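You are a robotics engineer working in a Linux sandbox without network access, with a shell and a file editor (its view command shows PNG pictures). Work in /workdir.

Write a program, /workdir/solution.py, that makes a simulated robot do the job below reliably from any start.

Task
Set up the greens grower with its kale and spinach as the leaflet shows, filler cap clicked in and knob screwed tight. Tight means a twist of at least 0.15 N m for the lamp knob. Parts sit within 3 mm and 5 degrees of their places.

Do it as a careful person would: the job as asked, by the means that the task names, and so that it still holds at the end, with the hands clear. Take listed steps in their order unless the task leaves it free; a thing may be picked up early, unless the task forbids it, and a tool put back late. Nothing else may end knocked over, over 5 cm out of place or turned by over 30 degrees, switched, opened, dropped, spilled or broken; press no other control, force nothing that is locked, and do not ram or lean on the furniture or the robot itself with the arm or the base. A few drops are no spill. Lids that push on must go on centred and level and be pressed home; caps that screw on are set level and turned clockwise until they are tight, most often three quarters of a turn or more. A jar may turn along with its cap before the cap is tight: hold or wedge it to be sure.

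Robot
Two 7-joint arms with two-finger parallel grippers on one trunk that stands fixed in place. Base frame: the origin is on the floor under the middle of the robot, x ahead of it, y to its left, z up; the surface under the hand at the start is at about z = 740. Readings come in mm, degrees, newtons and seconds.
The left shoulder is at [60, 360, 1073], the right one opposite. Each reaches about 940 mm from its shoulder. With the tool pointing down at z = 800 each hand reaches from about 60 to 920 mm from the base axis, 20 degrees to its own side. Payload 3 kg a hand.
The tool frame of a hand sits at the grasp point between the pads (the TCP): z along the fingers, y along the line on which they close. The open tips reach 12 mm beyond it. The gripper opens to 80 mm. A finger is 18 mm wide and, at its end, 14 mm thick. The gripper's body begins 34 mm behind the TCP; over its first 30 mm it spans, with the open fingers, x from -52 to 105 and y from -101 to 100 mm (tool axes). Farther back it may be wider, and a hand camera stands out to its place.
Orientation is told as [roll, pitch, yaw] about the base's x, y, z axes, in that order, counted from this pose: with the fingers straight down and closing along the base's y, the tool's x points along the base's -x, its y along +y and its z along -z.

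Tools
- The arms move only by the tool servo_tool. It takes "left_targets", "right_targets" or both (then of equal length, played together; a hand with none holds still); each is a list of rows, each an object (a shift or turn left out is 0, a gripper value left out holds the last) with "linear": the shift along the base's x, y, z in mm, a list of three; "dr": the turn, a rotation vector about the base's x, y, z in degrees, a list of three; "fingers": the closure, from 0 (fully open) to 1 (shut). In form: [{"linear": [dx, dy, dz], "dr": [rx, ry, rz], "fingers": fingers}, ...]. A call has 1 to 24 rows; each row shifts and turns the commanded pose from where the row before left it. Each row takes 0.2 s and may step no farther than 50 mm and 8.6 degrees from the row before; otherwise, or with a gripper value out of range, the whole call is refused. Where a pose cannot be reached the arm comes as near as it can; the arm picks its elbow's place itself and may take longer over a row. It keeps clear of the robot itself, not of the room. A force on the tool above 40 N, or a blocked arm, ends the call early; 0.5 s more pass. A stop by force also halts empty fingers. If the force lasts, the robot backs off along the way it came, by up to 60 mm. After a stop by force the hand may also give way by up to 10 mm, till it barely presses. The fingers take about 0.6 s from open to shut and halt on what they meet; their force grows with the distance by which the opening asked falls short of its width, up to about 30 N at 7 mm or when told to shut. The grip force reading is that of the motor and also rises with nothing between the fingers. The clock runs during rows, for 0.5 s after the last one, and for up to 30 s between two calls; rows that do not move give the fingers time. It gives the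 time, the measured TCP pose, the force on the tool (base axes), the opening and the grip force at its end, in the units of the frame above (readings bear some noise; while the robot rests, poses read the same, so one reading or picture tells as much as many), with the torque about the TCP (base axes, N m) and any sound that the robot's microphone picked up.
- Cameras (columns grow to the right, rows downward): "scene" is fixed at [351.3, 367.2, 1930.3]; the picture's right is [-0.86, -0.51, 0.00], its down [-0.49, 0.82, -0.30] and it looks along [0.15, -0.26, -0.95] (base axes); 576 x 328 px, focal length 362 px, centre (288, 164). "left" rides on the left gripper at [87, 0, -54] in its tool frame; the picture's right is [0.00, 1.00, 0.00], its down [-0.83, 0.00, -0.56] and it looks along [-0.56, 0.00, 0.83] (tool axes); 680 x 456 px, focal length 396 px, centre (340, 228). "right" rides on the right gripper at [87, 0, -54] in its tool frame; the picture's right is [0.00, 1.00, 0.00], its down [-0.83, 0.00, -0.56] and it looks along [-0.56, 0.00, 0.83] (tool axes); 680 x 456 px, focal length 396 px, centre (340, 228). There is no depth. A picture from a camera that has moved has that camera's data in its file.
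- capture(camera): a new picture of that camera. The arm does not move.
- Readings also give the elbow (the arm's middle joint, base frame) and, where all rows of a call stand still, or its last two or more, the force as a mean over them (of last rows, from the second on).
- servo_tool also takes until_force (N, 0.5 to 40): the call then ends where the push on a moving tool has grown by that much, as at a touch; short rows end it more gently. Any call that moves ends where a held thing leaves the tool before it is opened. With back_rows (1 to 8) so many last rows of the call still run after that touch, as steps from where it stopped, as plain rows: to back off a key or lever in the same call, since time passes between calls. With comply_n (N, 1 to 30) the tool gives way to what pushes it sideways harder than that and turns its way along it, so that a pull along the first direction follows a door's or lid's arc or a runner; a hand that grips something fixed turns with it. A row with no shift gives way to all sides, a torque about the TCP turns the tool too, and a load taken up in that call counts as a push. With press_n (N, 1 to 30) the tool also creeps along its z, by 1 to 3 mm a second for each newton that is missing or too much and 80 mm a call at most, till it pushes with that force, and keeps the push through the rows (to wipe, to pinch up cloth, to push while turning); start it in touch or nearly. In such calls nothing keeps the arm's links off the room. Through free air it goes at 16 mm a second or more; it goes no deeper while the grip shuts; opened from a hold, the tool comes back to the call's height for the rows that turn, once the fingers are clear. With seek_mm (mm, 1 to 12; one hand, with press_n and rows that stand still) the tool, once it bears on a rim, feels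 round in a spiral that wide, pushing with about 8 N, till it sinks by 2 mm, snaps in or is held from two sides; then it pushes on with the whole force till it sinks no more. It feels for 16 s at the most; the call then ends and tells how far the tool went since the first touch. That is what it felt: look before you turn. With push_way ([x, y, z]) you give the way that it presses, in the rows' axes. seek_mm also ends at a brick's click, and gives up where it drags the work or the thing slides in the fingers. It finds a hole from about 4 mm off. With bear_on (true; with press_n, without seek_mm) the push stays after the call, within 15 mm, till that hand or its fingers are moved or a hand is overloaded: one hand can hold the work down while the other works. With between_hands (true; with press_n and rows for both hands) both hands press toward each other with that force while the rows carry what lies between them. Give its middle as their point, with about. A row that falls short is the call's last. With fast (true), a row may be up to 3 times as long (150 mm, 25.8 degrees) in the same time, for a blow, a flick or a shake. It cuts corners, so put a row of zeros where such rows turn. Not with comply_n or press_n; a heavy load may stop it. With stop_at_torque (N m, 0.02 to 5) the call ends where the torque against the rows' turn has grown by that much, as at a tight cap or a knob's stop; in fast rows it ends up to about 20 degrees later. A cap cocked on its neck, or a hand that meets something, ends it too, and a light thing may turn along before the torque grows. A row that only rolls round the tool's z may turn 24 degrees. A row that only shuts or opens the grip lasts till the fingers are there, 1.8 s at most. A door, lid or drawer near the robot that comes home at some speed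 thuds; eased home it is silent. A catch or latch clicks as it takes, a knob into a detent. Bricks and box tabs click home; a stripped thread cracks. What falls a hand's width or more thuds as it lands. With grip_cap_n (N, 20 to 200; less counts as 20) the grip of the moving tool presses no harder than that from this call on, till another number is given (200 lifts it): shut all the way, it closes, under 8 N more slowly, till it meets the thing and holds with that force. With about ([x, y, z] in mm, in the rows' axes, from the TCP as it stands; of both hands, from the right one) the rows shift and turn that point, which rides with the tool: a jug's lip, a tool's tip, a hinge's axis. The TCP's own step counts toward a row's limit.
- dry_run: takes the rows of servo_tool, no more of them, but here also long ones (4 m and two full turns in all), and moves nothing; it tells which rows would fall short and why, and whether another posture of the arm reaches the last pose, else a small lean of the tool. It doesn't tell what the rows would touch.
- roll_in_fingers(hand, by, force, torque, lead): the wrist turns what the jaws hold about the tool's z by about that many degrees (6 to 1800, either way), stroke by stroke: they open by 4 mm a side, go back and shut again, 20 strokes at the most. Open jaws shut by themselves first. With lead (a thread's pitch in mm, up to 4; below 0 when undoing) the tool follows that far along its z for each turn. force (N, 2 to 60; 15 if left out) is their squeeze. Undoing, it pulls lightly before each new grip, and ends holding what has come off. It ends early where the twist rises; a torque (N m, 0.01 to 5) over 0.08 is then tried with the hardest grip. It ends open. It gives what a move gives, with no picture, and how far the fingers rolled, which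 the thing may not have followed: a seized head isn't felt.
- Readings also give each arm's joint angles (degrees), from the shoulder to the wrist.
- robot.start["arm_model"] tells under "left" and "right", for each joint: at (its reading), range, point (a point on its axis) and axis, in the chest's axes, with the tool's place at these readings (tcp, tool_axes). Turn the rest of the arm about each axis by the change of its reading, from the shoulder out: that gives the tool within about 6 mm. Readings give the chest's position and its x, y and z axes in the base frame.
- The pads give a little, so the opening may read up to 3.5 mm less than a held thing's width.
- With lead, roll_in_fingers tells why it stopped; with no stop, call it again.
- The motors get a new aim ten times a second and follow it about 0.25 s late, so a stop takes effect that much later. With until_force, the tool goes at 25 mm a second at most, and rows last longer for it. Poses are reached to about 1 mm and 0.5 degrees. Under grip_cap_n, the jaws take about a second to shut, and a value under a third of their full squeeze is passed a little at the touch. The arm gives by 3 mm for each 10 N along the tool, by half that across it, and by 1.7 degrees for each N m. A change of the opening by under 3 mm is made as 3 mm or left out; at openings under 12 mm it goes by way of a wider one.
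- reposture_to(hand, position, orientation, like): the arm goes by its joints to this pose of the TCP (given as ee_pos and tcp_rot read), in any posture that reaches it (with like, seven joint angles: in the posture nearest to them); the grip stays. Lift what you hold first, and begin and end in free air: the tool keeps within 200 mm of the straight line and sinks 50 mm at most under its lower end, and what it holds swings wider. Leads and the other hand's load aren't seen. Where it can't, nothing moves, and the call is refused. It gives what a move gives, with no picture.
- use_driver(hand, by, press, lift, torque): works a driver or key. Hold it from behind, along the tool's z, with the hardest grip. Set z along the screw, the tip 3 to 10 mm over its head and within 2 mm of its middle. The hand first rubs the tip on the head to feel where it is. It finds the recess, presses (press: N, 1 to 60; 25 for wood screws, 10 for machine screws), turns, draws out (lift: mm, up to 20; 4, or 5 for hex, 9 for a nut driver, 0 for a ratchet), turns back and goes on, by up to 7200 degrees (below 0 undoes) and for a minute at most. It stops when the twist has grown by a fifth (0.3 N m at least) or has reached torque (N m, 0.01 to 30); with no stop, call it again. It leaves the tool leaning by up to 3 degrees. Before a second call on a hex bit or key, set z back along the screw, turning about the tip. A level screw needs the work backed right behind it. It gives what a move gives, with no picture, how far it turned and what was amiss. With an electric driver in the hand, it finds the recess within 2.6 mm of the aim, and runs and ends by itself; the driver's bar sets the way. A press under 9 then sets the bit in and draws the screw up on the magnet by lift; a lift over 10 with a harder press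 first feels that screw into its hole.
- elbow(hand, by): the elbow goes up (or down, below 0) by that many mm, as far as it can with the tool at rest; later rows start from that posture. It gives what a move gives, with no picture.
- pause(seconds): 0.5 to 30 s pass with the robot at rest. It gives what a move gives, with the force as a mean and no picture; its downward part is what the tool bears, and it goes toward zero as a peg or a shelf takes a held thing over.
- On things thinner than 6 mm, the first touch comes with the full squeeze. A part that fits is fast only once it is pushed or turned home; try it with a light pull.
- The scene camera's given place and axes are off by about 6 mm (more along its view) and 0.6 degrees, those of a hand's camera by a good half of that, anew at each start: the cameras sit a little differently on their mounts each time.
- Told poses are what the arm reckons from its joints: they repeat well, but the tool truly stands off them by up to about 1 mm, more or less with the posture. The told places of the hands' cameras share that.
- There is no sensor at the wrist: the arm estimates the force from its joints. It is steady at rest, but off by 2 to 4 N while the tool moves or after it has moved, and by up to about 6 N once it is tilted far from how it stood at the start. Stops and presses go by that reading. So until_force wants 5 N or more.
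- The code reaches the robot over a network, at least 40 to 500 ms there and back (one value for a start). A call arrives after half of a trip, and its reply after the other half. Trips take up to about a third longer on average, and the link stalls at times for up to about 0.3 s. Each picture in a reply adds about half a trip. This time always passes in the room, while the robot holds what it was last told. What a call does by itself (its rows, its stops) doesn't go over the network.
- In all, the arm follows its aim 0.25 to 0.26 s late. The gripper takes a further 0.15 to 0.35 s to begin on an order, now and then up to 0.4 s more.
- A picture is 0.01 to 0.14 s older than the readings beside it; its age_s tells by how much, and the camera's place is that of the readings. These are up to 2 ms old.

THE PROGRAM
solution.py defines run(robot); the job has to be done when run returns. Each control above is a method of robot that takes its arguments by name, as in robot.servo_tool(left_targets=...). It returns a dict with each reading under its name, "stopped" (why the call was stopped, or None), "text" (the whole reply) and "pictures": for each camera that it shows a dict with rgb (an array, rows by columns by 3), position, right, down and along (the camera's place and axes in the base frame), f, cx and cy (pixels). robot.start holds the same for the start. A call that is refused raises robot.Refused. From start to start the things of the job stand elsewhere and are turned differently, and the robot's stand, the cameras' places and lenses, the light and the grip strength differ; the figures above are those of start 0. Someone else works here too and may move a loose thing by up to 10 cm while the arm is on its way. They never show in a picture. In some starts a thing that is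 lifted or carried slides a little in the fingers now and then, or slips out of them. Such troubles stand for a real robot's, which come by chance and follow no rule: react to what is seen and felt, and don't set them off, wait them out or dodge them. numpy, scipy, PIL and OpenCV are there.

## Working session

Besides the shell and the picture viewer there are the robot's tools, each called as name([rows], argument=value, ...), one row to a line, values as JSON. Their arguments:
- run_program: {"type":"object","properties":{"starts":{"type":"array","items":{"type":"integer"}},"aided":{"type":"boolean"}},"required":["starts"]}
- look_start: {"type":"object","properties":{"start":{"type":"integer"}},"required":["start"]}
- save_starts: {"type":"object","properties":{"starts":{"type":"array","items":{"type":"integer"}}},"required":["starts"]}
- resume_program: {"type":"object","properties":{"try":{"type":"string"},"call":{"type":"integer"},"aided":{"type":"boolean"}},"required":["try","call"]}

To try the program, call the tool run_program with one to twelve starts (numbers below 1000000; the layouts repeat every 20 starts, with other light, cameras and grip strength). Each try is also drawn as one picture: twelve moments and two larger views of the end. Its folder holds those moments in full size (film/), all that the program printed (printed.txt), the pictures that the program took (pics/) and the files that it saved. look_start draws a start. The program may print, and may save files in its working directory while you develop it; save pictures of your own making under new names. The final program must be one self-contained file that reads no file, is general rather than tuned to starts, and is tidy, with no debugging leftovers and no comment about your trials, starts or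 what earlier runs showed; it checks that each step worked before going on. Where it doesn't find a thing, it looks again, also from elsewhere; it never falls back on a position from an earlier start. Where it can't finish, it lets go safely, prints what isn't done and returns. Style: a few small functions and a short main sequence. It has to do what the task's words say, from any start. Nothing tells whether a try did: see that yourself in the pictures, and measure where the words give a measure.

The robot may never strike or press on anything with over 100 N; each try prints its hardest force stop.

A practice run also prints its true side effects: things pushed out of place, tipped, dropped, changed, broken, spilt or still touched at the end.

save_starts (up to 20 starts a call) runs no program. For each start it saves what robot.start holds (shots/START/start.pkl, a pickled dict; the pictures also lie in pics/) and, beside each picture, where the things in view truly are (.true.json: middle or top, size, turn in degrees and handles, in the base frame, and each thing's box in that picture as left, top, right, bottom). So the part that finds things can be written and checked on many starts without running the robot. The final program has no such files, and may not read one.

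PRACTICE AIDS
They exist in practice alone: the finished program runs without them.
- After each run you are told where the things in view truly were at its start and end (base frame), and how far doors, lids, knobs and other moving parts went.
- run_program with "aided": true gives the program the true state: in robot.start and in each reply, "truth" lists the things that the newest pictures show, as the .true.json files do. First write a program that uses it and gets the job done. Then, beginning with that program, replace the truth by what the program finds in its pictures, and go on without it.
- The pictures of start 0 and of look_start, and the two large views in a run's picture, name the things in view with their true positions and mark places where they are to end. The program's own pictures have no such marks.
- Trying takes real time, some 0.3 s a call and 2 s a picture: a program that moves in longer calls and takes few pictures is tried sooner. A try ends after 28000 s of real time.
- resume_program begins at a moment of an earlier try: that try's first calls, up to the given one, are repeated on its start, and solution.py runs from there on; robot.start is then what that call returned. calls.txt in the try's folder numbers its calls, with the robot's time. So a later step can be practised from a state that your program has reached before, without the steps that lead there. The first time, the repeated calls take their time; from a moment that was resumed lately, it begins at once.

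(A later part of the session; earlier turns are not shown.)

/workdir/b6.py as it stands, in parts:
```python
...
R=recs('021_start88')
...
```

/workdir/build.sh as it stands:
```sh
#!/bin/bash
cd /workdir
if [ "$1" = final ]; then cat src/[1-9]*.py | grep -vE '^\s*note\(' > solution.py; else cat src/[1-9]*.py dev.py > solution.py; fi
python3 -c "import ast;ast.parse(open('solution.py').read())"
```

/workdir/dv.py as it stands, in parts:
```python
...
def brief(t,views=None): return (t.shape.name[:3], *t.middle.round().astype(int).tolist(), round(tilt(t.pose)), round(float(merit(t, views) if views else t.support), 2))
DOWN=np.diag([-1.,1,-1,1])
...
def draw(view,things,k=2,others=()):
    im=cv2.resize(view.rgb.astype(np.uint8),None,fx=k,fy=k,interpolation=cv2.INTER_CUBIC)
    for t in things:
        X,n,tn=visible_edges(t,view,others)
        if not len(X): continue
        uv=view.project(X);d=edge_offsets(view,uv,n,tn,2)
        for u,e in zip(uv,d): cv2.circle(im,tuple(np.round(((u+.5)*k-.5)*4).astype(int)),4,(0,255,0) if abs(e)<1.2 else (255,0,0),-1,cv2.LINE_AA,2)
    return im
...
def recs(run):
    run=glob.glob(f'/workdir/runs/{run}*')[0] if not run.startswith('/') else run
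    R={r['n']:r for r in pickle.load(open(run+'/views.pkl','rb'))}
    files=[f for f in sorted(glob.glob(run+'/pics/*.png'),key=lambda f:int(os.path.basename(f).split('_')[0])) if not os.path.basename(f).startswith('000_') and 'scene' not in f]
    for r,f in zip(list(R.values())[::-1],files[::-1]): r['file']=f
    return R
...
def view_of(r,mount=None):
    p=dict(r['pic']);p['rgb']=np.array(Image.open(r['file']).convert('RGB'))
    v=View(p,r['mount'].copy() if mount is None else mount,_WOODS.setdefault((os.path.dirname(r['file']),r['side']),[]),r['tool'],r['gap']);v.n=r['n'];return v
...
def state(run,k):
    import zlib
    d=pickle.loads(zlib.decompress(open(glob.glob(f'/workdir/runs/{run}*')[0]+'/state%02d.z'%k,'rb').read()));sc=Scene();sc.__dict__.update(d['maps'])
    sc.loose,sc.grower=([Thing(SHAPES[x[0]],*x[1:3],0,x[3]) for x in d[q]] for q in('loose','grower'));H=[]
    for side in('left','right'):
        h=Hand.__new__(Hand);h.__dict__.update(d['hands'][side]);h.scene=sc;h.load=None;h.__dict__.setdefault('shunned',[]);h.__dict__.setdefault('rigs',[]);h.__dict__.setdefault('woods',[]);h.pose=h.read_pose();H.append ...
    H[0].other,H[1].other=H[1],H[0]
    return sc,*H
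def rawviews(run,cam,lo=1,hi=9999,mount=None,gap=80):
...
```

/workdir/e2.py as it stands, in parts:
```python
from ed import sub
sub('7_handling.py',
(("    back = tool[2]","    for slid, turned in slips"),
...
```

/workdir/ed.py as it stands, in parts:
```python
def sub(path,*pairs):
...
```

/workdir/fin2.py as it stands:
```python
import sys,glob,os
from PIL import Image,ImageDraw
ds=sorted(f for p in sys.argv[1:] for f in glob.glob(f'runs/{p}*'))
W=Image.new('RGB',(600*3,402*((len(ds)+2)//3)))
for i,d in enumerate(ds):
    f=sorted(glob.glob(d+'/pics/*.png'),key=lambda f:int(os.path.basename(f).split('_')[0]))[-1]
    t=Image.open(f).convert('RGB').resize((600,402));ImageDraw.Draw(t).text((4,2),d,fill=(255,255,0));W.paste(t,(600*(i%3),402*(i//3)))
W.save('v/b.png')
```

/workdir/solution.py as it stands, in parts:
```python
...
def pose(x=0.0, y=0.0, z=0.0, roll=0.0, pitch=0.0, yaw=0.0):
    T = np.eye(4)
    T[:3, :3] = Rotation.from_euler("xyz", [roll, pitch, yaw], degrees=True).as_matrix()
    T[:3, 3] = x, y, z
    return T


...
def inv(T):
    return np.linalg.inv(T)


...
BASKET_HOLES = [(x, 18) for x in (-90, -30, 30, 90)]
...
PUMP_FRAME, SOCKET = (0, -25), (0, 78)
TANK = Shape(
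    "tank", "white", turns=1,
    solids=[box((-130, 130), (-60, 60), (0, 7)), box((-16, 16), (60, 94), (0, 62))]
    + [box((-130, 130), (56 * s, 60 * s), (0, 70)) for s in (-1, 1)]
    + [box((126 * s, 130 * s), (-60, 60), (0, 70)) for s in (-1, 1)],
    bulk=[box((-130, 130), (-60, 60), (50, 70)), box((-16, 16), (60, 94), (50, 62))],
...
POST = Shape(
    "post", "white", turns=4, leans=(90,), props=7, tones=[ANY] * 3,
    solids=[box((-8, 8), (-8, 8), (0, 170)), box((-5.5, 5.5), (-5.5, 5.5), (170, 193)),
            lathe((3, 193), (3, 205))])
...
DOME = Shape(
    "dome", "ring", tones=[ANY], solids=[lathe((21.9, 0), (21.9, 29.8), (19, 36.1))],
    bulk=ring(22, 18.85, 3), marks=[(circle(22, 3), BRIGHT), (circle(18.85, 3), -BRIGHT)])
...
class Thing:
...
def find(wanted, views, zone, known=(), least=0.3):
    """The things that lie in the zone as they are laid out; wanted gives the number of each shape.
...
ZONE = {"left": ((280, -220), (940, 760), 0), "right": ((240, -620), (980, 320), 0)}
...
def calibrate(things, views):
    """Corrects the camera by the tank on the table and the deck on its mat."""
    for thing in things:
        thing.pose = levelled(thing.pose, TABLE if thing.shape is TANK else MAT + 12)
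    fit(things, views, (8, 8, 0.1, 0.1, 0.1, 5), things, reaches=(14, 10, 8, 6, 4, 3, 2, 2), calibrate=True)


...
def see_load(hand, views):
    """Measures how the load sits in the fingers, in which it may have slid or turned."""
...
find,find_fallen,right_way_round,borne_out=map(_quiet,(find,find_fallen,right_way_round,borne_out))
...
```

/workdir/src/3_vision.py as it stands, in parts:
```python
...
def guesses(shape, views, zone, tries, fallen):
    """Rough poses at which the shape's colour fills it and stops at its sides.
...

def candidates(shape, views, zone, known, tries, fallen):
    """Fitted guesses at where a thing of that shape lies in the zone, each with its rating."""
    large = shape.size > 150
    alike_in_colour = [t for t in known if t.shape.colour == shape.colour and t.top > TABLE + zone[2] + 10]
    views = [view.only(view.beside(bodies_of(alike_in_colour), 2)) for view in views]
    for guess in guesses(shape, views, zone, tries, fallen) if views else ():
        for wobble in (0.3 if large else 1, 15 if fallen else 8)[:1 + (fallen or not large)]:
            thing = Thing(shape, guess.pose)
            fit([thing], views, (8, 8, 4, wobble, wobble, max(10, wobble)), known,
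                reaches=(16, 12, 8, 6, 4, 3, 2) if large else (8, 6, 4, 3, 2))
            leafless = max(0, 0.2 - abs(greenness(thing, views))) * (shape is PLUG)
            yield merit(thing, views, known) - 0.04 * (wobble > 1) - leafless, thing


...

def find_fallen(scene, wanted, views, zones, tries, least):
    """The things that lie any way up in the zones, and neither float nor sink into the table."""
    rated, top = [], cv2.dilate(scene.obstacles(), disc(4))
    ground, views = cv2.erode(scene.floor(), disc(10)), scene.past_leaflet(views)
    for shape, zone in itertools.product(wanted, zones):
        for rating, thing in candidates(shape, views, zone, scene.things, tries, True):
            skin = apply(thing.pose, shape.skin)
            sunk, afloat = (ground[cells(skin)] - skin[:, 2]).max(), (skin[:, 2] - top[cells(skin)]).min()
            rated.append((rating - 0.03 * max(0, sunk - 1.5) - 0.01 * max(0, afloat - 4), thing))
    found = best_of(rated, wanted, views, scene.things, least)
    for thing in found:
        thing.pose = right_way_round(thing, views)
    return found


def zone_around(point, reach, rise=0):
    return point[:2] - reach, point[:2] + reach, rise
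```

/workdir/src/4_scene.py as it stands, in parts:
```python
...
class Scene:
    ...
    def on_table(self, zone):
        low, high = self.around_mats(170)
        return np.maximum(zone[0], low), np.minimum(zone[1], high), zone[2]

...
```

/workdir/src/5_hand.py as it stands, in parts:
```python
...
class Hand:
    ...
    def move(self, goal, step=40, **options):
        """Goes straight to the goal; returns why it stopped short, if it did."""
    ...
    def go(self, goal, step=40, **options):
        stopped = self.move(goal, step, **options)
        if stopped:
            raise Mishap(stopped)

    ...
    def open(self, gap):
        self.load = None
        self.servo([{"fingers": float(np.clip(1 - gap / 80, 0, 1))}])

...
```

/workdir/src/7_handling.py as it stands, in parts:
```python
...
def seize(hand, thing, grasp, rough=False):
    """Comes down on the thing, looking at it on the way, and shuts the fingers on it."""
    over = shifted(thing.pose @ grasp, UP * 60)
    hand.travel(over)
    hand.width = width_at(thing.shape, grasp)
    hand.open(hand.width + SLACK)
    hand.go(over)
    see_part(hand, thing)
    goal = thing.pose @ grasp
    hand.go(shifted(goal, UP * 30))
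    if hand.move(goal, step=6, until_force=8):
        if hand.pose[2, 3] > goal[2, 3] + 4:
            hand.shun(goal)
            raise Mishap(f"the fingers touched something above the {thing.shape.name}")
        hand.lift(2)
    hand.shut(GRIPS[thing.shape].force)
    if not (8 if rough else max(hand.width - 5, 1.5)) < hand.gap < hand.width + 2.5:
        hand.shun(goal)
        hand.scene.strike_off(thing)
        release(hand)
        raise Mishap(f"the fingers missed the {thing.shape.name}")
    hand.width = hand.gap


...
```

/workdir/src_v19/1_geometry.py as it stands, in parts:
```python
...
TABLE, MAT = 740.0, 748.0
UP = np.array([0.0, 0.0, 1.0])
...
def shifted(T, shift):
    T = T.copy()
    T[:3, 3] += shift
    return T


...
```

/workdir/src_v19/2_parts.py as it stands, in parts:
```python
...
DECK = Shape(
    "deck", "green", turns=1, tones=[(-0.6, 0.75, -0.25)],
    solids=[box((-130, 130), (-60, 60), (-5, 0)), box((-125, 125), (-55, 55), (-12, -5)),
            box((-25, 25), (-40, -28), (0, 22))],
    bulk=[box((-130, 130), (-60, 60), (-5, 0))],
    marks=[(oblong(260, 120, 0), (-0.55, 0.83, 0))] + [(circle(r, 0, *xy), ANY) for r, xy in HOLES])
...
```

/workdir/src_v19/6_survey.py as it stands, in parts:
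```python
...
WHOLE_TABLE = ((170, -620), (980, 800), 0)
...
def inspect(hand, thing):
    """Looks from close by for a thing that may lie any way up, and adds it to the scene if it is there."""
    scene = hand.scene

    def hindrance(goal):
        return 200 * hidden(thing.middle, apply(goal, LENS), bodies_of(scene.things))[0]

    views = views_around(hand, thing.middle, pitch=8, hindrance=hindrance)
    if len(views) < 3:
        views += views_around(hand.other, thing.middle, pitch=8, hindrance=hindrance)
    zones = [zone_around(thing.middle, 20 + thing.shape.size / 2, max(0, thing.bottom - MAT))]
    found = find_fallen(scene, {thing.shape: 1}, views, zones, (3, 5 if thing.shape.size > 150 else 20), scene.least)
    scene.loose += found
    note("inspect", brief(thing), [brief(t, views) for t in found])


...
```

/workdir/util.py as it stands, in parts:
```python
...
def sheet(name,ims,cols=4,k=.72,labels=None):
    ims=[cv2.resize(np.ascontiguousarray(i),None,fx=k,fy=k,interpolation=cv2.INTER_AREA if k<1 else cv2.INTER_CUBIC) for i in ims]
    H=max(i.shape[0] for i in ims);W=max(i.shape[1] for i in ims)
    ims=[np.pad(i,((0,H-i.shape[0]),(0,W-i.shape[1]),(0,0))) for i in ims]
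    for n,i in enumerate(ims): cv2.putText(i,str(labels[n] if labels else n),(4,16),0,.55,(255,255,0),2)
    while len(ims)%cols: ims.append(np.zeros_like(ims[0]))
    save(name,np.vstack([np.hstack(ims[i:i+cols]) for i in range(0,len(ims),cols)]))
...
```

```bash
cd /workdir && cat > e3.py <<'E'
from ed import sub
sub('3_vision.py',
("def candidates(shape, views, zone, known, tries, fallen):","def candidates(shape, views, zone, known, tries, fallen, hints=()):"),
("    for guess in guesses(shape, views, zone, tries, fallen) if views else ():","    for guess in [*hints, *guesses(shape, views, zone, tries, fallen)] if views else ():"),
("def find_fallen(scene, wanted, views, zones, tries, least):","def find_fallen(scene, wanted, views, zones, tries, least, hints=()):"),
("candidates(shape, views, zone, scene.things, tries, True):","candidates(shape, views, zone, scene.things, tries, True, hints):"))
sub('6_survey.py',
("""    found = find_fallen(scene, {thing.shape: 1}, views, zones, (3, 5 if thing.shape.size > 150 else 20), scene.least)
""","""    tries = 3, 5 if thing.shape.size > 150 else 20
    found = find_fallen(scene, {thing.shape: 1}, views, zones, tries, scene.least, hints=[thing])
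"""))
sub('7_handling.py',
("""    hand.go(shifted(goal, UP * 30))
    if hand.move(goal, step=6""","""    along_pads = UP - goal[2, 1] * goal[:3, 1]
    hand.go(shifted(goal, along_pads * 30))
    if hand.move(goal, step=6"""))
E
python3 e3.py; cat > r7.py <<'E'
from dv import *
np.set_printoptions(suppress=True)
run='055_start163';R=recs(run);sc,l,r=state(run,200)
L=open(glob.glob(f'runs/{run}*')[0]+'/log.txt').read().split('\n')
import re
last=None
V0=[view_of(R[n]) for n in sorted(R) if 200<n<=235 and R[n]['side']=='left']
f=find_fallen(sc,{DECK:2},V0,[sc.on_table(WHOLE_TABLE)],(6,3),.3);print([v.n for v in V0],[brief(t,V0) for t in f]);hint=f[0]
for i,line in enumerate(L):
    if "inspect ('dec', 7" in line and i>300:
        ns=[int(re.search(r'#(\d+)',x).group(1)) for x in L[i-8:i] if 'capture' in x][-3:]
        V=[view_of(R[n]) for n in ns];zones=[zone_around(hint.middle,20+DECK.size/2,max(0,hint.bottom-MAT))]
        a=find_fallen(sc,{DECK:1},V,zones,(3,5),.36);b=find_fallen(sc,{DECK:1},V,zones,(3,5),.36,[hint])
        print(ns,[brief(t,V) for t in a],[brief(t,V) for t in b],flush=True)
sheet('a',[draw(v,b,1) for v in V],3,1)
E
python3 r7.py; cat r2.py r3.py
```

```text
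[203, 205, 207, 209, 211, 213, 215, 217, 219, 221, 223, 225, 227, 229, 231, 233, 235] [('dec', 751, 412, 777, 13, 0.58)]
[223, 225, 227] [] [('dec', 751, 412, 777, 13, 0.62)]
[241, 243, 245] [] [('dec', 750, 412, 777, 13, 0.62)]
[247, 249, 251] [] [('dec', 751, 412, 777, 13, 0.63)]
[266, 268, 270] [] [('dec', 751, 412, 778, 13, 0.62)]
[288, 290, 292] [] [('dec', 750, 412, 777, 13, 0.62)]
[330, 332, 334] [] [('dec', 751, 412, 777, 13, 0.62)]
[348, 350, 352] [] [('dec', 751, 412, 777, 13, 0.63)]
[406, 408, 410] [] [('dec', 750, 412, 777, 13, 0.62)]
[478, 480, 482] [] [('dec', 751, 411, 778, 13, 0.62)]
import sys,re,multiprocessing as mp
from dv import *
import dv
N3={s.name[:3]:s for s in SHAPES.values()}
def events():
    out=[]
    for f in sorted(glob.glob('runs/0[234]*/log.txt')):
        run=f.split('/')[1]
        if not os.path.exists(f'runs/{run}/views.pkl'): continue
        caps=[];st=None;cnt=0
        for l in open(f):
            m=re.search(r'#(\d+) capture',l)
            if m: caps.append(int(m[1]))
            m=re.search(r' (?:STEP|RECOVER) (\d+) ',l)
            if m: st=int(m[1])
            m=re.search(r" inspect \('(...)', (-?\d+), (-?\d+), (-?\d+).*?\) (\[.*)",l)
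            if m and cnt<6 and len(caps)>=3:
                cnt+=1;out.append((run,st,caps[-3:],m[1],[int(x) for x in m.groups()[1:4]],m[5]))
    return out
def setup(e):
    run,st,caps,name,at,old=e
    R=recs(run);views=[view_of(R[n]) for n in caps]
    for v in views: v.mount=views[-1].mount if R[v.n]['side']==R[caps[-1]]['side'] else v.mount
    fs=sorted(glob.glob(f'runs/{run}/state*.z'))
    if st is None: st=int(re.search(r'state(\d+)',fs[0])[1])
    sc,_,_=state(run,st);fresh=Scene()
    for k,v in fresh.__dict__.items(): sc.__dict__.setdefault(k,v)
    sh=N3[name];at=np.array(at,float)
    sc.loose=[t for t in sc.loose if not(t.shape is sh and (length(t.middle-at)<30 or not borne_out(t,views,sc.things)))]
    return sc,sh,at,views
def job(e):
    try:
        sc,sh,at,views=setup(e)
        rise=max(0,at[2]-26-MAT) if at[2]>790 else 0
        f=find_fallen(sc,{sh:1},views,[zone_around(at,20+sh.size/2,rise)],(3,5 if sh.size>150 else 20),.36)
        return e,[(brief(t,views),t.pose) for t in f]
    except Exception as x: return e,[(repr(x),None)]
if __name__=='__main__':
    cv2.setNumThreads(1)
    with mp.Pool(2) as p: res=p.map(job,events(),1)
    pickle.dump(res,open(sys.argv[1],'wb'))
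    print(len(res))
import pickle,sys,numpy as np
A,B=(pickle.load(open(f,'rb')) for f in sys.argv[1:3])
for (e,a),(_,b) in zip(A,B):
    x,y=[i[0] for i in a],[i[0] for i in b]
    if len(x)!=len(y) or x and (np.abs(np.array(x[0][1:4])-y[0][1:4]).max()>1 or abs(x[0][4]-y[0][4])>3 or abs(x[0][5]-y[0][5])>.05): print(e[0],e[2][-1],x,y)
```

```bash
cd /workdir && ./build.sh && echo "_STATE='$(base64 -w0 runs/055_start163/state200.z)';_UPTO=3" >> solution.py && python3 -c "import ast;ast.parse(open('solution.py').read())"; sed -n 196,202p runs/055_start163/calls.txt; grep -c . runs/055_start163/calls.txt; grep -n "RECOVER 200" runs/055_start163/log.txt; head -5 runs/055_start163/calls.txt; grep -n " 432\.\| 431\.\| 430\." runs/055_start163/calls.txt
```

```text
196 425.5 s servo_tool
197 427.4 s servo_tool
198 429.2 s servo_tool
199 430.4 s servo_tool
200 431.7 s servo_tool
201 434.8 s reposture_to
202 436.4 s servo_tool
516
277:432 RECOVER 200 after call 200
1 2.6 s reposture_to
2 4.2 s reposture_to
3 4.3 s capture
4 6.8 s reposture_to
5 6.9 s capture
199:199 430.4 s servo_tool
200:200 431.7 s servo_tool
```

resume_program(try="055_start163", call=200)

```text
start 163: the program ran to its end; ended at 557 s after 69 calls; force stops 0; side effects: none; picture: runs/056_start163/film.png
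truly, at the start (base frame, mm): grower tank middle [803.0, 97.0, 775.0], turned -179.0 degrees; water pump middle [813.0, -82.0, 771.0], turned -90.0 degrees; planting deck middle [784.0, 420.0, 765.0], turned -90.0 degrees; net basket middle [593.0, -82.0, 774.0], turned -90.0 degrees; kale plug middle [667.0, -226.0, 773.0], turned -90.0 degrees; clear dome middle [734.0, -38.0, 766.0], turned -59.0 degrees; net basket middle [593.0, -154.0, 774.0], turned -90.0 degrees; kale plug middle [659.0, -76.0, 773.0], turned -30.0 degrees; clear dome middle [748.0, -130.0, 767.0], turned 127.0 degrees; net basket middle [609.0, -219.0, 774.0], turned 98.0 degrees; spinach plug middle [660.0, -278.0, 773.0], turned 48.0 degrees; clear dome middle [741.0, -226.0, 767.0], turned -90.0 degrees; net basket middle [560.0, -326.0, 774.0], turned 19.0 degrees; spinach plug middle [667.0, -154.0, 773.0], turned -90.0 degrees; clear dome middle [628.0, -347.0, 764.0], turned -108.0 degrees; water gauge middle [813.0, -298.0, 784.0], turned -90.0 degrees
truly, at the end (base frame, mm): grower tank middle [582.0, 70.0, 775.0], turned -179.0 degrees; water pump middle [582.0, 112.0, 770.0], turned -179.0 degrees; planting deck middle [581.0, 88.0, 820.0], turned -179.0 degrees; net basket middle [593.0, -82.0, 774.0], turned -90.0 degrees; kale plug middle [667.0, -226.0, 773.0], turned -90.0 degrees; clear dome middle [734.0, -38.0, 766.0], turned -59.0 degrees; net basket middle [671.0, 71.0, 801.0], turned -69.0 degrees; kale plug middle [659.0, -76.0, 773.0], turned -30.0 degrees; clear dome middle [748.0, -130.0, 767.0], turned 127.0 degrees; net basket middle [609.0, -219.0, 774.0], turned 98.0 degrees; spinach plug middle [660.0, -278.0, 773.0], turned 48.0 degrees; clear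 dome middle [741.0, -226.0, 767.0], turned -90.0 degrees; net basket middle [560.0, -326.0, 774.0], turned 19.0 degrees; spinach plug middle [667.0, -154.0, 773.0], turned -90.0 degrees; clear dome middle [628.0, -347.0, 764.0], turned -108.0 degrees; water gauge middle [813.0, -298.0, 784.0], turned -90.0 degrees
EXC KeyError('upto')
```

```bash
cd /workdir && grep -nE "MISHAP|STEP|inspect|stock|aside|plan|struck|SLID|depth|seated|fit deck" runs/056_start163/log.txt | cut -c1-200 | head -30; grep -nE "SLID|depth post|fit post" runs/055_start159/log.txt | grep -i post | cut -c1-160 | tail -40; ./build.sh final && cp -r src src_v20 && awk 'length>120' solution.py | wc -l && grep -nE "note\(|brief|open\(|pickle|truth" solution.py; python3 -m pyflakes solution.py 2>&1 | head; diff solution.py final_v19.py
```

```text
14:450 seated deck [-0.2  1.8 -1.8] 1.3 0.13 0.0
15:450 stock []
26:472 stock [('dec', 750, 411, 777, 13, 0.59)]
33:495 inspect ('dec', 750, 411, 777, 13, 0.69) [('dec', 750, 412, 778, 13, 0.62)]
34:495 STEP 1 deck after call 227
41:507 plan deck 96
46:514   fit deck [235] d [ 0.23  0.48 -0.25] [ 0.1  0.7 -0. ] sup 0.85
54:523   fit deck [242] d [0.37 1.03 0.19] [-0.6  0.1 -0.1] sup 0.80
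55:523   fit deck [242] d [ 1.41  1.17 -1.81] [0.1 0.3 0.2] sup 0.91
56:523 SLID? deck 3 0 0.81
59:524   fit deck [244] d [0.09 0.15 0.02] [ 0.1  0.  -0. ] sup 0.91
62:527 depth deck [0.   0.47 0.33]
66:530   fit deck [249] d [-0.38  0.18  0.54] [ 0.1  0.4 -0.1] sup 0.91
67:530 seated deck [-0.4  0.2  0.5] 0.4 0.91 0.71
68:530 STEP 2 basket after call 249
69:530 plan basket 1
85:548   fit deck [262] d [-0.01 -0.86  0.1 ] [ 0. -0. -0.] sup 0.98
89:550   fit deck [264] d [-0.16  0.24  0.26] [ 0.  -0.  -0.1] sup 0.92
92:554 depth basket [ 0.34 -0.15 -0.22]
97:557 seated basket [ 0.2 -0.7  0.4] 0.8 1.0 0.87
982:938   fit post [608] d [ 0.66  0.27 -0.11] [-0.6  0.  -0.1] sup 0.98
1038:1000   fit post [645] d [ 0.29 -0.19 -0.07] [-0.7  0.  -0.1] sup 0.99
1054:1025   fit post [656, 658] d [ 0.67 -0.75 -0.18] [ 0.1  0.5 -0.1] sup 0.61
1055:1025   fit post [656, 658] d [-0.21 -0.75 -0.85] [ 0.1  0.6 -0.1] sup 0.72
1056:1025 SLID? post 3 0 0.62
1057:1025   fit post [656, 658] d [-0.04 -0.75 -0.67] [ 0.1  0.5 -0.1] sup 0.73
1058:1025 SLID? post 7 0 0.63
1059:1025   fit post [656, 658] d [ 0.49 -0.69 -0.31] [ 0.1  0.5 -0.1] sup 0.68
1060:1025   fit post [656, 658] d [-0.26 -0.71 -1.02] [ 0.1  0.5 -0.1] sup 0.49
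1061:1025   fit post [656, 658] d [ 1.37 -1.06  2.16] [ 0.2  0.4 -0.9] sup 0.38
1062:1025   fit post [656, 658] d [-1.4  -0.76  2.69] [ 0.1 -7.3 -0.1] sup 0.73
1063:1025   fit post [656, 658] d [-0.65 -1.5   0.88] [ 0.5  1.7 -1.7] sup 0.32
1064:1025   fit post [656, 658] d [-0.06  0.83 -0.4 ] [-0.2 -8.4  1.5] sup 0.50
1065:1025   fit post [656, 658] d [-0.87 -1.06  0.98] [ 0.2  0.7 -0.8] sup 0.37
1066:1025   fit post [656, 658] d [-2.15 -0.76  2.17] [ 0.1 -7.3 -0.1] sup 0.72
1067:1025   fit post [656, 658] d [-0.15 -1.42  2.  ] [ 0.4  3.1 -1.7] sup 0.31
1068:1025   fit post [656, 658] d [-0.68  0.52  0.79] [-0.2 -6.   1.9] sup 0.44
1069:1025   fit post [656, 658] d [-0.56 -1.02  0.83] [ 0.2  1.7 -0.7] sup 0.35
1070:1025   fit post [656, 658] d [-2.34 -0.74  2.01] [ 0.1 -7.3 -0.2] sup 0.68
1071:1025   fit post [656, 658] d [-0.47 -1.09 -1.25] [ 0.3  4.4 -1.7] sup 0.29
1072:1025   fit post [656, 658] d [-0.27  0.44  2.  ] [-0.2 -4.3  2. ] sup 0.39
1077:1031 depth post [-0.06 -0.35 -5.56]
1087:1044   fit post [667, 669] d [1.37 0.32 0.36] [ 0.1  0.  -1.5] sup 0.76
1177:1130   fit post [722] d [ 0.45 -0.28  0.02] [ 0.2  0.2 -0. ] sup 0.81
1182:1131   fit post [724] d [ 0.07 -0.07 -0.01] [ 0.1 -0.   0. ] sup 0.90
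0
1082:    def open(self, gap):
1136:        hand.open(80)
1440:    hand.open(hand.width + SLACK)
1449:    hand.open(hand.width + SLACK)
python3.13: No module named pyflakes
695c695
< def candidates(shape, views, zone, known, tries, fallen, hints=()):
---
> def candidates(shape, views, zone, known, tries, fallen):
700c700
<     for guess in [*hints, *guesses(shape, views, zone, tries, fallen)] if views else ():
---
>     for guess in guesses(shape, views, zone, tries, fallen) if views else ():
734c734
< def find_fallen(scene, wanted, views, zones, tries, least, hints=()):
---
> def find_fallen(scene, wanted, views, zones, tries, least):
739c739
<         for rating, thing in candidates(shape, views, zone, scene.things, tries, True, hints):
---
>         for rating, thing in candidates(shape, views, zone, scene.things, tries, True):
907d906
<         self.gripped = None      # its pose there when the fingers shut
1198,1199c1197
<     tries = 3, 5 if thing.shape.size > 150 else 20
<     found = find_fallen(scene, {thing.shape: 1}, views, zones, tries, scene.least, hints=[thing])
---
>     found = find_fallen(scene, {thing.shape: 1}, views, zones, (3, 5 if thing.shape.size > 150 else 20), scene.least)
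1453,1454c1451
<     along_pads = UP - goal[2, 1] * goal[:3, 1]
<     hand.go(shifted(goal, along_pads * 30))
---
>     hand.go(shifted(goal, UP * 30))
1476c1473
<     hand.load, hand.gripped, hand.source = Thing(thing.shape, held, greenness=thing.greenness), held, thing.pose
---
>     hand.load, hand.source = Thing(thing.shape, held, greenness=thing.greenness), thing.pose
1484,1486c1481
<     so_far = tool[2] @ (hand.gripped - hand.load.pose)[:, 3]     # the slide measured before, which may be wrong
<     slides = ([0, -so_far] if so_far > 3 else [0]) + [3, 7, 11, 15]
<     slips = [(slid, 0) for slid in slides] + list(itertools.product((0, 6, 12), (-8, 8, -18, 18)))
---
>     slips = [(slid, 0) for slid in (0, 3, 7, 11, 15)] + list(itertools.product((0, 6, 12), (-8, 8, -18, 18)))
1518,1524d1512
< def lay_down(hand, goal, owner):
<     """Puts the load down and has its owner look how it has come to lie."""
<     laid = put_down(hand, goal)
<     hand.scene.strike_off(laid)
<     inspect(owner, laid)
< 
< 
1573c1561,1563
<                 lay_down(hand, shifted(way.goal, UP * way.short), owner)
---
>                 laid = put_down(hand, shifted(way.goal, UP * way.short))
>                 hand.scene.strike_off(laid)
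>                 inspect(owner, laid)
1836c1826
<             lay_down(holder, holder.source, holder)
---
>             put_down(holder, holder.source)
```

```bash
cd /workdir && sed -n 1044,1052p runs/055_start159/log.txt | cut -c1-200; cat > r8.py <<'E'
from dv import *
import re,types
np.set_printoptions(suppress=True)
run='053_start159'
R=rawviews(run,'right',1,44)
tank=find({TANK:1},R,ZONE['left'])[0];calibrate([tank],R)
V=rawviews(run,'right',400,430,R[0].mount);by={v.n:v for v in V}
deck=Thing(DECK,tank.pose@pose(z=75));home=tank.pose@pose(*SOCKET,20)
grower=[tank,deck]+[Thing(DOME,deck.pose@pose(*xy,3)) for xy in BASKET_HOLES]
line=[l for l in open('runs/055_start159/log.txt').read().split('\n')[1040:1053] if 'servo l' in l][-1]
pos,rot=[eval(x) for x in re.findall(r'\[[-\d., ]+\]',line.split('}')[1])[:2]];tool=pose(*pos,*rot)@DOWN
for ns in((413,),(423,425)):
    h=types.SimpleNamespace(pose=shifted(tool,UP*12),scene=types.SimpleNamespace(grower=grower))
    h.gripped=inv(h.pose)@shifted(home,UP*76);h.load=Thing(POST,inv(h.pose)@shifted(home,UP*64))
    t=see_load(h,[by[n] for n in ns]);print(ns,'believed 64, truly about 76 ->',(t.pose-home)[:3,3].round(1))
E
python3 r8.py; cmp solution.py <(cat src/[1-9]*.py | grep -vE '^\s*note\(') && echo final build
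```

```text
1006 sag 15
1007    #651 servo l {'n': 1, 'd': [0.0, 0.0, 14.6]} [502.5, 292.7, 953.8] [1.8, 33.2, -93.7] F [0.9, -0.8, 0.4] g 15.4 45.1  
1012    #652 repos l {} [597.8, 87.6, 1057.2] [-0.3, -55.9, -167.6] F [-2.7, 0.5, -0.3] g 15.4 45.0  
1013    #653 servo l {'n': 3, 'd': [0.0, 0.0, -104.9]} [597.8, 88.0, 952.5] [-0.2, -56.1, -167.8] F [-1.6, 1.0, 1.9] g 15.4 45.4  
1015    #654 repos r {} [524.4, -141.3, 1003.8] [0.1, -23.0, 75.3] F [1.3, -1.5, 2.1] g 41.6 0.1  
1016    #655 servo r {'n': 1, 'd': [0, 0, 0], 'f': 0.0} [524.4, -141.4, 1003.9] [0.1, -23.0, 74.7] F [1.7, -1.0, 2.1] g 79.8 0.1  
1016    #656 capture right
1021    #657 repos r {} [350.4, 85.5, 1004.5] [-0.1, -22.8, 0.0] F [2.4, -1.9, 1.6] g 79.8 0.0  
1021    #658 capture right
SLID? post -11.999999999999925 0 0.71
(413,) believed 64, truly about 76 -> [-0.2 -0.  75.5]
SLID? post -11.999999999999925 0 0.61
(423, 425) believed 64, truly about 76 -> [-0.1 -0.7 76.4]
final build
```

run_program(starts=[166,167,168,170,171,172])

```text
start 166: the program ran to its end; ended at 1037 s after 538 calls; force stops 0; side effects: none; picture: runs/057_start166/film.png
truly, at the start (base frame, mm): grower tank middle [613.0, 201.0, 775.0], turned -169.0 degrees; water pump middle [713.0, 18.0, 771.0], turned -90.0 degrees; planting deck middle [669.0, 516.0, 765.0], turned -82.0 degrees; net basket middle [493.0, 18.0, 774.0], turned -90.0 degrees; kale plug middle [571.0, -147.0, 773.0], turned -23.0 degrees; clear dome middle [641.0, 18.0, 767.0], turned -90.0 degrees; net basket middle [493.0, -54.0, 774.0], turned -90.0 degrees; kale plug middle [567.0, 18.0, 773.0], turned -90.0 degrees; clear dome middle [641.0, -54.0, 767.0], turned -90.0 degrees; net basket middle [493.0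, -126.0, 774.0], turned -90.0 degrees; spinach plug middle [784.0, -133.0, 751.0], turned -96.0 degrees; clear dome middle [641.0, -126.0, 767.0], turned -90.0 degrees; net basket middle [373.0, -2.0, 766.0], turned 82.0 degrees; spinach plug middle [588.0, -60.0, 773.0], turned 120.0 degrees; clear dome middle [585.0, -245.0, 765.0], turned -78.0 degrees; water gauge middle [713.0, -198.0, 784.0], turned -90.0 degrees
truly, at the end (base frame, mm): grower tank middle [489.0, 165.0, 775.0], turned -177.0 degrees; planting deck middle [488.0, 183.0, 820.0], turned -177.0 degrees; net basket middle [578.0, 171.0, 801.0], turned -89.0 degrees; kale plug middle [578.0, 170.0, 804.0], turned -3.0 degrees; clear dome middle [579.0, 170.0, 837.0], turned -107.0 degrees; net basket middle [459.0, 164.0, 801.0], turned -77.0 degrees; kale plug middle [518.0, 168.0, 804.0], turned -77.0 degrees; clear dome middle [519.0, 167.0, 837.0], turned -88.0 degrees; net basket middle [519.0, 167.0, 801.0], turned -78.0 degrees; spinach plug middle [399.0, 160.0, 804.0], turned -130.0 degrees; clear dome middle [459.0, 164.0, 837.0], turned -77.0 degrees; net basket middle [399.0, 160.0, 801.0], turned 74.0 degrees; spinach plug middle [458.0, 165.0, 804.0], turned 130.0 degrees; clear dome middle [399.0, 160.0, 837.0], turned 34.0 degrees; water gauge middle [566.0, 221.0, 795.0], turned -17.0 degrees; lamp post middle [493.0, 107.0, 863.0], turned -177.0 degrees
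Trying the deck again, as the deck is not seen in its place.

start 167: the program ran to its end; ended at 1017 s after 479 calls; force stops 0; side effects: none; picture: runs/057_start167/film.png
truly, at the start (base frame, mm): grower tank middle [687.0, 59.0, 775.0], turned 176.0 degrees; water pump middle [775.0, -76.0, 767.0], turned 174.0 degrees; planting deck middle [720.0, 313.0, 765.0], turned -89.0 degrees; net basket middle [543.0, -132.0, 774.0], turned -90.0 degrees; kale plug middle [642.0, -267.0, 773.0], turned 80.0 degrees; clear dome middle [691.0, -132.0, 767.0], turned -90.0 degrees; net basket middle [543.0, -204.0, 774.0], turned -90.0 degrees; kale plug middle [633.0, -150.0, 773.0], turned 15.0 degrees; clear dome middle [691.0, -204.0, 767.0], turned -90.0 degrees; net basket middle [523.0, -281.0, 774.0], turned 95.0 degrees; spinach plug middle [833.0, -301.0, 751.0], turned 112.0 degrees; clear dome middle [691.0, -276.0, 767.0], turned -90.0 degrees; net basket middle [452.0, -235.0, 766.0], turned -169.0 degrees; spinach plug middle [596.0, -264.0, 773.0], turned -127.0 degrees; clear dome middle [691.0, -348.0, 767.0], turned -90.0 degrees; water gauge middle [763.0, -348.0, 784.0], turned -90.0 degrees
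truly, at the end (base frame, mm): grower tank middle [588.0, 61.0, 775.0], turned -174.0 degrees; planting deck middle [587.0, 79.0, 820.0], turned -174.0 degrees; net basket middle [619.0, 64.0, 801.0], turned -66.0 degrees; kale plug middle [618.0, 65.0, 804.0], turned 117.0 degrees; clear dome middle [678.0, 71.0, 837.0], turned -105.0 degrees; clear dome middle [618.0, 64.0, 837.0], turned -146.0 degrees; net basket middle [559.0, 57.0, 801.0], turned 131.0 degrees; spinach plug middle [498.0, 51.0, 804.0], turned 170.0 degrees; clear dome middle [499.0, 52.0, 837.0], turned -55.0 degrees; spinach plug middle [558.0, 57.0, 804.0], turned -90.0 degrees; clear dome middle [559.0, 58.0, 837.0], turned -86.0 degrees; lamp post middle [594.0, 3.0, 863.0], turned 6.0 degrees; lamp hood middle [591.0, 42.0, 941.0], turned -176.0 degrees

start 168: the program ran to its end; ended at 1757 s after 918 calls; force stops 0; side effects: none; picture: runs/057_start168/film.png
truly, at the start (base frame, mm): grower tank middle [717.0, 207.0, 775.0], turned 174.0 degrees; water pump middle [829.0, -2.0, 771.0], turned -173.0 degrees; planting deck middle [768.0, 527.0, 765.0], turned -81.0 degrees; net basket middle [677.0, -171.0, 774.0], turned -121.0 degrees; kale plug middle [661.0, 33.0, 751.0], turned 23.0 degrees; clear dome middle [741.0, -32.0, 767.0], turned -90.0 degrees; net basket middle [571.0, -40.0, 774.0], turned 14.0 degrees; kale plug middle [644.0, -50.0, 773.0], turned -133.0 degrees; clear dome middle [741.0, -104.0, 767.0], turned -90.0 degrees; net basket middle [593.0, -176.0, 774.0], turned -90.0 degrees; spinach plug middle [844.0, -319.0, 751.0], turned -27.0 degrees; clear dome middle [741.0, -176.0, 767.0], turned -90.0 degrees; net basket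 middle [492.0, -117.0, 766.0], turned -163.0 degrees; spinach plug middle [667.0, -104.0, 773.0], turned -90.0 degrees; clear dome middle [756.0, -283.0, 767.0], turned 58.0 degrees; water gauge middle [813.0, -248.0, 784.0], turned -90.0 degrees
truly, at the end (base frame, mm): grower tank middle [492.0, 168.0, 775.0], turned -139.0 degrees; planting deck middle [481.0, 182.0, 820.0], turned -139.0 degrees; net basket middle [424.0, 110.0, 801.0], turned -63.0 degrees; kale plug middle [516.0, 188.0, 804.0], turned 133.0 degrees; clear dome middle [515.0, 187.0, 837.0], turned -111.0 degrees; net basket middle [469.0, 148.0, 801.0], turned 64.0 degrees; kale plug middle [560.0, 227.0, 804.0], turned -113.0 degrees; clear dome middle [469.0, 148.0, 837.0], turned -50.0 degrees; net basket middle [561.0, 227.0, 801.0], turned -28.0 degrees; spinach plug middle [425.0, 109.0, 804.0], turned 152.0 degrees; clear dome middle [425.0, 110.0, 837.0], turned -21.0 degrees; net basket middle [515.0, 188.0, 801.0], turned -113.0 degrees; spinach plug middle [468.0, 148.0, 804.0], turned -29.0 degrees; clear dome middle [561.0, 226.0, 837.0], turned 140.0 degrees; water gauge middle [520.0, 260.0, 795.0], turned -165.0 degrees; lamp post middle [529.0, 123.0, 863.0], turned -139.0 degrees
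Trying the pump again, as the pump slipped out.
Trying the pump again, as the pump slipped out.
Trying the pump again, as the pump slipped out.
Trying the pump again, as the arm finds no way.
Trying the gauge again, as the gauge slipped out.
Trying the gauge again, as the arm finds no way.
Trying the gauge again, as the arm finds no way.
Trying the gauge again, as the gauge slipped out.
Trying the gauge again, as the gauge slipped out.

start 170: the program ran to its end; ended at 826 s after 448 calls; force stops 0; side effects: none; picture: runs/057_start170/film.png
truly, at the start (base frame, mm): grower tank middle [571.0, 75.0, 775.0], turned 172.0 degrees; water pump middle [763.0, -132.0, 771.0], turned -90.0 degrees; planting deck middle [728.0, 378.0, 765.0], turned -95.0 degrees; net basket middle [543.0, -132.0, 774.0], turned -90.0 degrees; kale plug middle [617.0, -276.0, 773.0], turned -90.0 degrees; clear dome middle [691.0, -132.0, 767.0], turned -90.0 degrees; net basket middle [543.0, -204.0, 774.0], turned -90.0 degrees; kale plug middle [631.0, -113.0, 773.0], turned 175.0 degrees; clear dome middle [691.0, -204.0, 767.0], turned -90.0 degrees; net basket middle [525.0, -299.0, 774.0], turned 68.0 degrees; spinach plug middle [590.0, -360.0, 773.0], turned 142.0 degrees; clear dome middle [691.0, -276.0, 767.0], turned -90.0 degrees; net basket middle [397.0, -256.0, 766.0], turned 8.0 degrees; spinach plug middle [595.0, -193.0, 773.0], turned -129.0 degrees; clear dome middle [691.0, -348.0, 767.0], turned -90.0 degrees; water gauge middle [763.0, -348.0, 784.0], turned -90.0 degrees
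truly, at the end (base frame, mm): grower tank middle [571.0, 75.0, 775.0], turned 172.0 degrees; planting deck middle [574.0, 93.0, 820.0], turned 172.0 degrees; net basket middle [602.0, 73.0, 801.0], turned -84.0 degrees; kale plug middle [661.0, 64.0, 804.0], turned -66.0 degrees; clear dome middle [660.0, 64.0, 837.0], turned -79.0 degrees; kale plug middle [601.0, 73.0, 804.0], turned -170.0 degrees; clear dome middle [602.0, 73.0, 837.0], turned -160.0 degrees; net basket middle [542.0, 80.0, 801.0], turned 92.0 degrees; spinach plug middle [543.0, 79.0, 804.0], turned 171.0 degrees; clear dome middle [482.0, 87.0, 837.0], turned -68.0 degrees; net basket middle [482.0, 88.0, 801.0], turned 46.0 degrees; clear dome middle [542.0, 80.0, 837.0], turned -99.0 degrees; water gauge middle [658.0, 115.0, 795.0], turned -18.0 degrees; lamp post middle [564.0, 17.0, 863.0], turned 82.0 degrees; lamp hood middle [569.0, 56.0, 941.0], turned 172.0 degrees; filler cap middle [499.0, 137.0, 818.0], turned -90.0 degrees
Trying the dome again, as the dome is not where it was.

start 171: the program ran to its end; ended at 872 s after 490 calls; force stops 0; side effects: none; picture: runs/057_start171/film.png
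truly, at the start (base frame, mm): grower tank middle [619.0, 171.0, 775.0], turned 156.0 degrees; water pump middle [813.0, -32.0, 771.0], turned -90.0 degrees; planting deck middle [768.0, 462.0, 765.0], turned -97.0 degrees; net basket middle [593.0, -32.0, 774.0], turned -90.0 degrees; kale plug middle [667.0, -176.0, 773.0], turned -90.0 degrees; clear dome middle [744.0, -8.0, 767.0], turned 6.0 degrees; net basket middle [593.0, -104.0, 774.0], turned -90.0 degrees; kale plug middle [676.0, -47.0, 773.0], turned 106.0 degrees; clear dome middle [776.0, -107.0, 767.0], turned -49.0 degrees; net basket middle [593.0, -176.0, 774.0], turned -90.0 degrees; spinach plug middle [667.0, -248.0, 773.0], turned -90.0 degrees; clear dome middle [741.0, -176.0, 767.0], turned -90.0 degrees; net basket middle [420.0, -38.0, 766.0], turned 172.0 degrees; spinach plug middle [660.0, -133.0, 773.0], turned 153.0 degrees; clear dome middle [720.0, -296.0, 765.0], turned 8.0 degrees; water gauge middle [813.0, -248.0, 784.0], turned -90.0 degrees
truly, at the end (base frame, mm): grower tank middle [558.0, 130.0, 775.0], turned 144.0 degrees; planting deck middle [569.0, 145.0, 820.0], turned 144.0 degrees; net basket middle [485.0, 184.0, 801.0], turned -103.0 degrees; kale plug middle [581.0, 112.0, 804.0], turned -105.0 degrees; clear dome middle [533.0, 149.0, 837.0], turned 9.0 degrees; net basket middle [582.0, 112.0, 801.0], turned -113.0 degrees; kale plug middle [630.0, 76.0, 804.0], turned 122.0 degrees; clear dome middle [630.0, 77.0, 837.0], turned -65.0 degrees; net basket middle [630.0, 77.0, 801.0], turned -65.0 degrees; spinach plug middle [485.0, 184.0, 804.0], turned -56.0 degrees; clear dome middle [582.0, 112.0, 837.0], turned 2.0 degrees; net basket middle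 [533.0, 149.0, 801.0], turned 138.0 degrees; spinach plug middle [533.0, 149.0, 804.0], turned 179.0 degrees; clear dome middle [485.0, 183.0, 837.0], turned 105.0 degrees; water gauge middle [652.0, 125.0, 795.0], turned -56.0 degrees; lamp post middle [524.0, 83.0, 863.0], turned 54.0 degrees
Looking at the tank again, as the tank is not where it was.

start 172: the program ran to its end; ended at 1050 s after 450 calls; force stops 0; side effects: none; picture: runs/057_start172/film.png
truly, at the start (base frame, mm): grower tank middle [605.0, 160.0, 775.0], turned -90.0 degrees; water pump middle [713.0, -32.0, 771.0], turned -90.0 degrees; planting deck middle [678.0, 455.0, 765.0], turned -93.0 degrees; net basket middle [493.0, -32.0, 774.0], turned -90.0 degrees; kale plug middle [542.0, -56.0, 773.0], turned -173.0 degrees; clear dome middle [616.0, -11.0, 767.0], turned 85.0 degrees; net basket middle [493.0, -104.0, 774.0], turned -90.0 degrees; kale plug middle [725.0, 37.0, 765.0], turned -48.0 degrees; clear dome middle [659.0, -88.0, 767.0], turned 171.0 degrees; net basket middle [493.0, -176.0, 774.0], turned -90.0 degrees; spinach plug middle [788.0, -128.0, 751.0], turned 86.0 degrees; clear dome middle [641.0, -176.0, 767.0], turned -90.0 degrees; net basket middle [469.0, -260.0, 774.0], turned 32.0 degrees; spinach plug middle [553.0, -151.0, 773.0], turned 150.0 degrees; clear dome middle [626.0, -242.0, 767.0], turned -154.0 degrees; water gauge middle [713.0, -248.0, 784.0], turned -90.0 degrees
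truly, at the end (base frame, mm): grower tank middle [516.0, 161.0, 775.0], turned -90.0 degrees; planting deck middle [499.0, 162.0, 820.0], turned -90.0 degrees; net basket middle [517.0, 192.0, 801.0], turned -72.0 degrees; kale plug middle [518.0, 191.0, 804.0], turned -157.0 degrees; clear dome middle [517.0, 72.0, 837.0], turned 134.0 degrees; net basket middle [517.0, 252.0, 801.0], turned -72.0 degrees; clear dome middle [516.0, 251.0, 837.0], turned -158.0 degrees; net basket middle [518.0, 131.0, 801.0], turned -58.0 degrees; clear dome middle [517.0, 131.0, 837.0], turned -50.0 degrees; spinach plug middle [518.0, 131.0, 804.0], turned -179.0 degrees; clear dome middle [517.0, 191.0, 837.0], turned -135.0 degrees; water gauge middle [466.0, 242.0, 795.0], turned -89.0 degrees; lamp post middle [574.0, 161.0, 863.0], turned -180.0 degrees; lamp hood middle [535.0, 161.0, 941.0], turned -91.0 degrees; filler cap middle [466.0, 81.0, 818.0], turned -99.0 degrees; lamp knob middle [572.0, 160.0, 964.0], turned -70.0 degrees
```

```bash
cd /workdir && python3 fin2.py 057_start && ls runs/057_start166/pics | grep png | sort -n | sed 's/_left.png/L/;s/_right.png/R/' | tr '\n' ' ' | cut -c1-600
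```

```text
000L 000R 000_scene.png 003L 006L 008L 011L 013L 016L 018L 021L 026L 039L 041L 045R 048R 050R 053R 055R 058R 060R 063R 068R 076R 078R 084R 089L 091L 096L 103L 106L 111L 114R 117R 125L 129L 132L 134L 136L 138L 141L 143L 145L 147L 150L 152L 154L 156L 159L 161L 163L 165L 168L 170L 173L 175L 177L 180L 182L 186L 193L 196L 201L 203R 210L 217R 224R 226R 232R 237R 244R 246R 252R 257R 264R 266R 272R 277R 284R 286R 291R 297R 304R 306R 311R 316R 324R 326R 331R 336R 344R 346R 351R 356R 367L 369L 378R 380R 385R 392R 394R 399R 404R 412R 414R 419R 424R 431R 433R 438R 444R 451R 453R 458R 463R 471R 473R 478R 4
```

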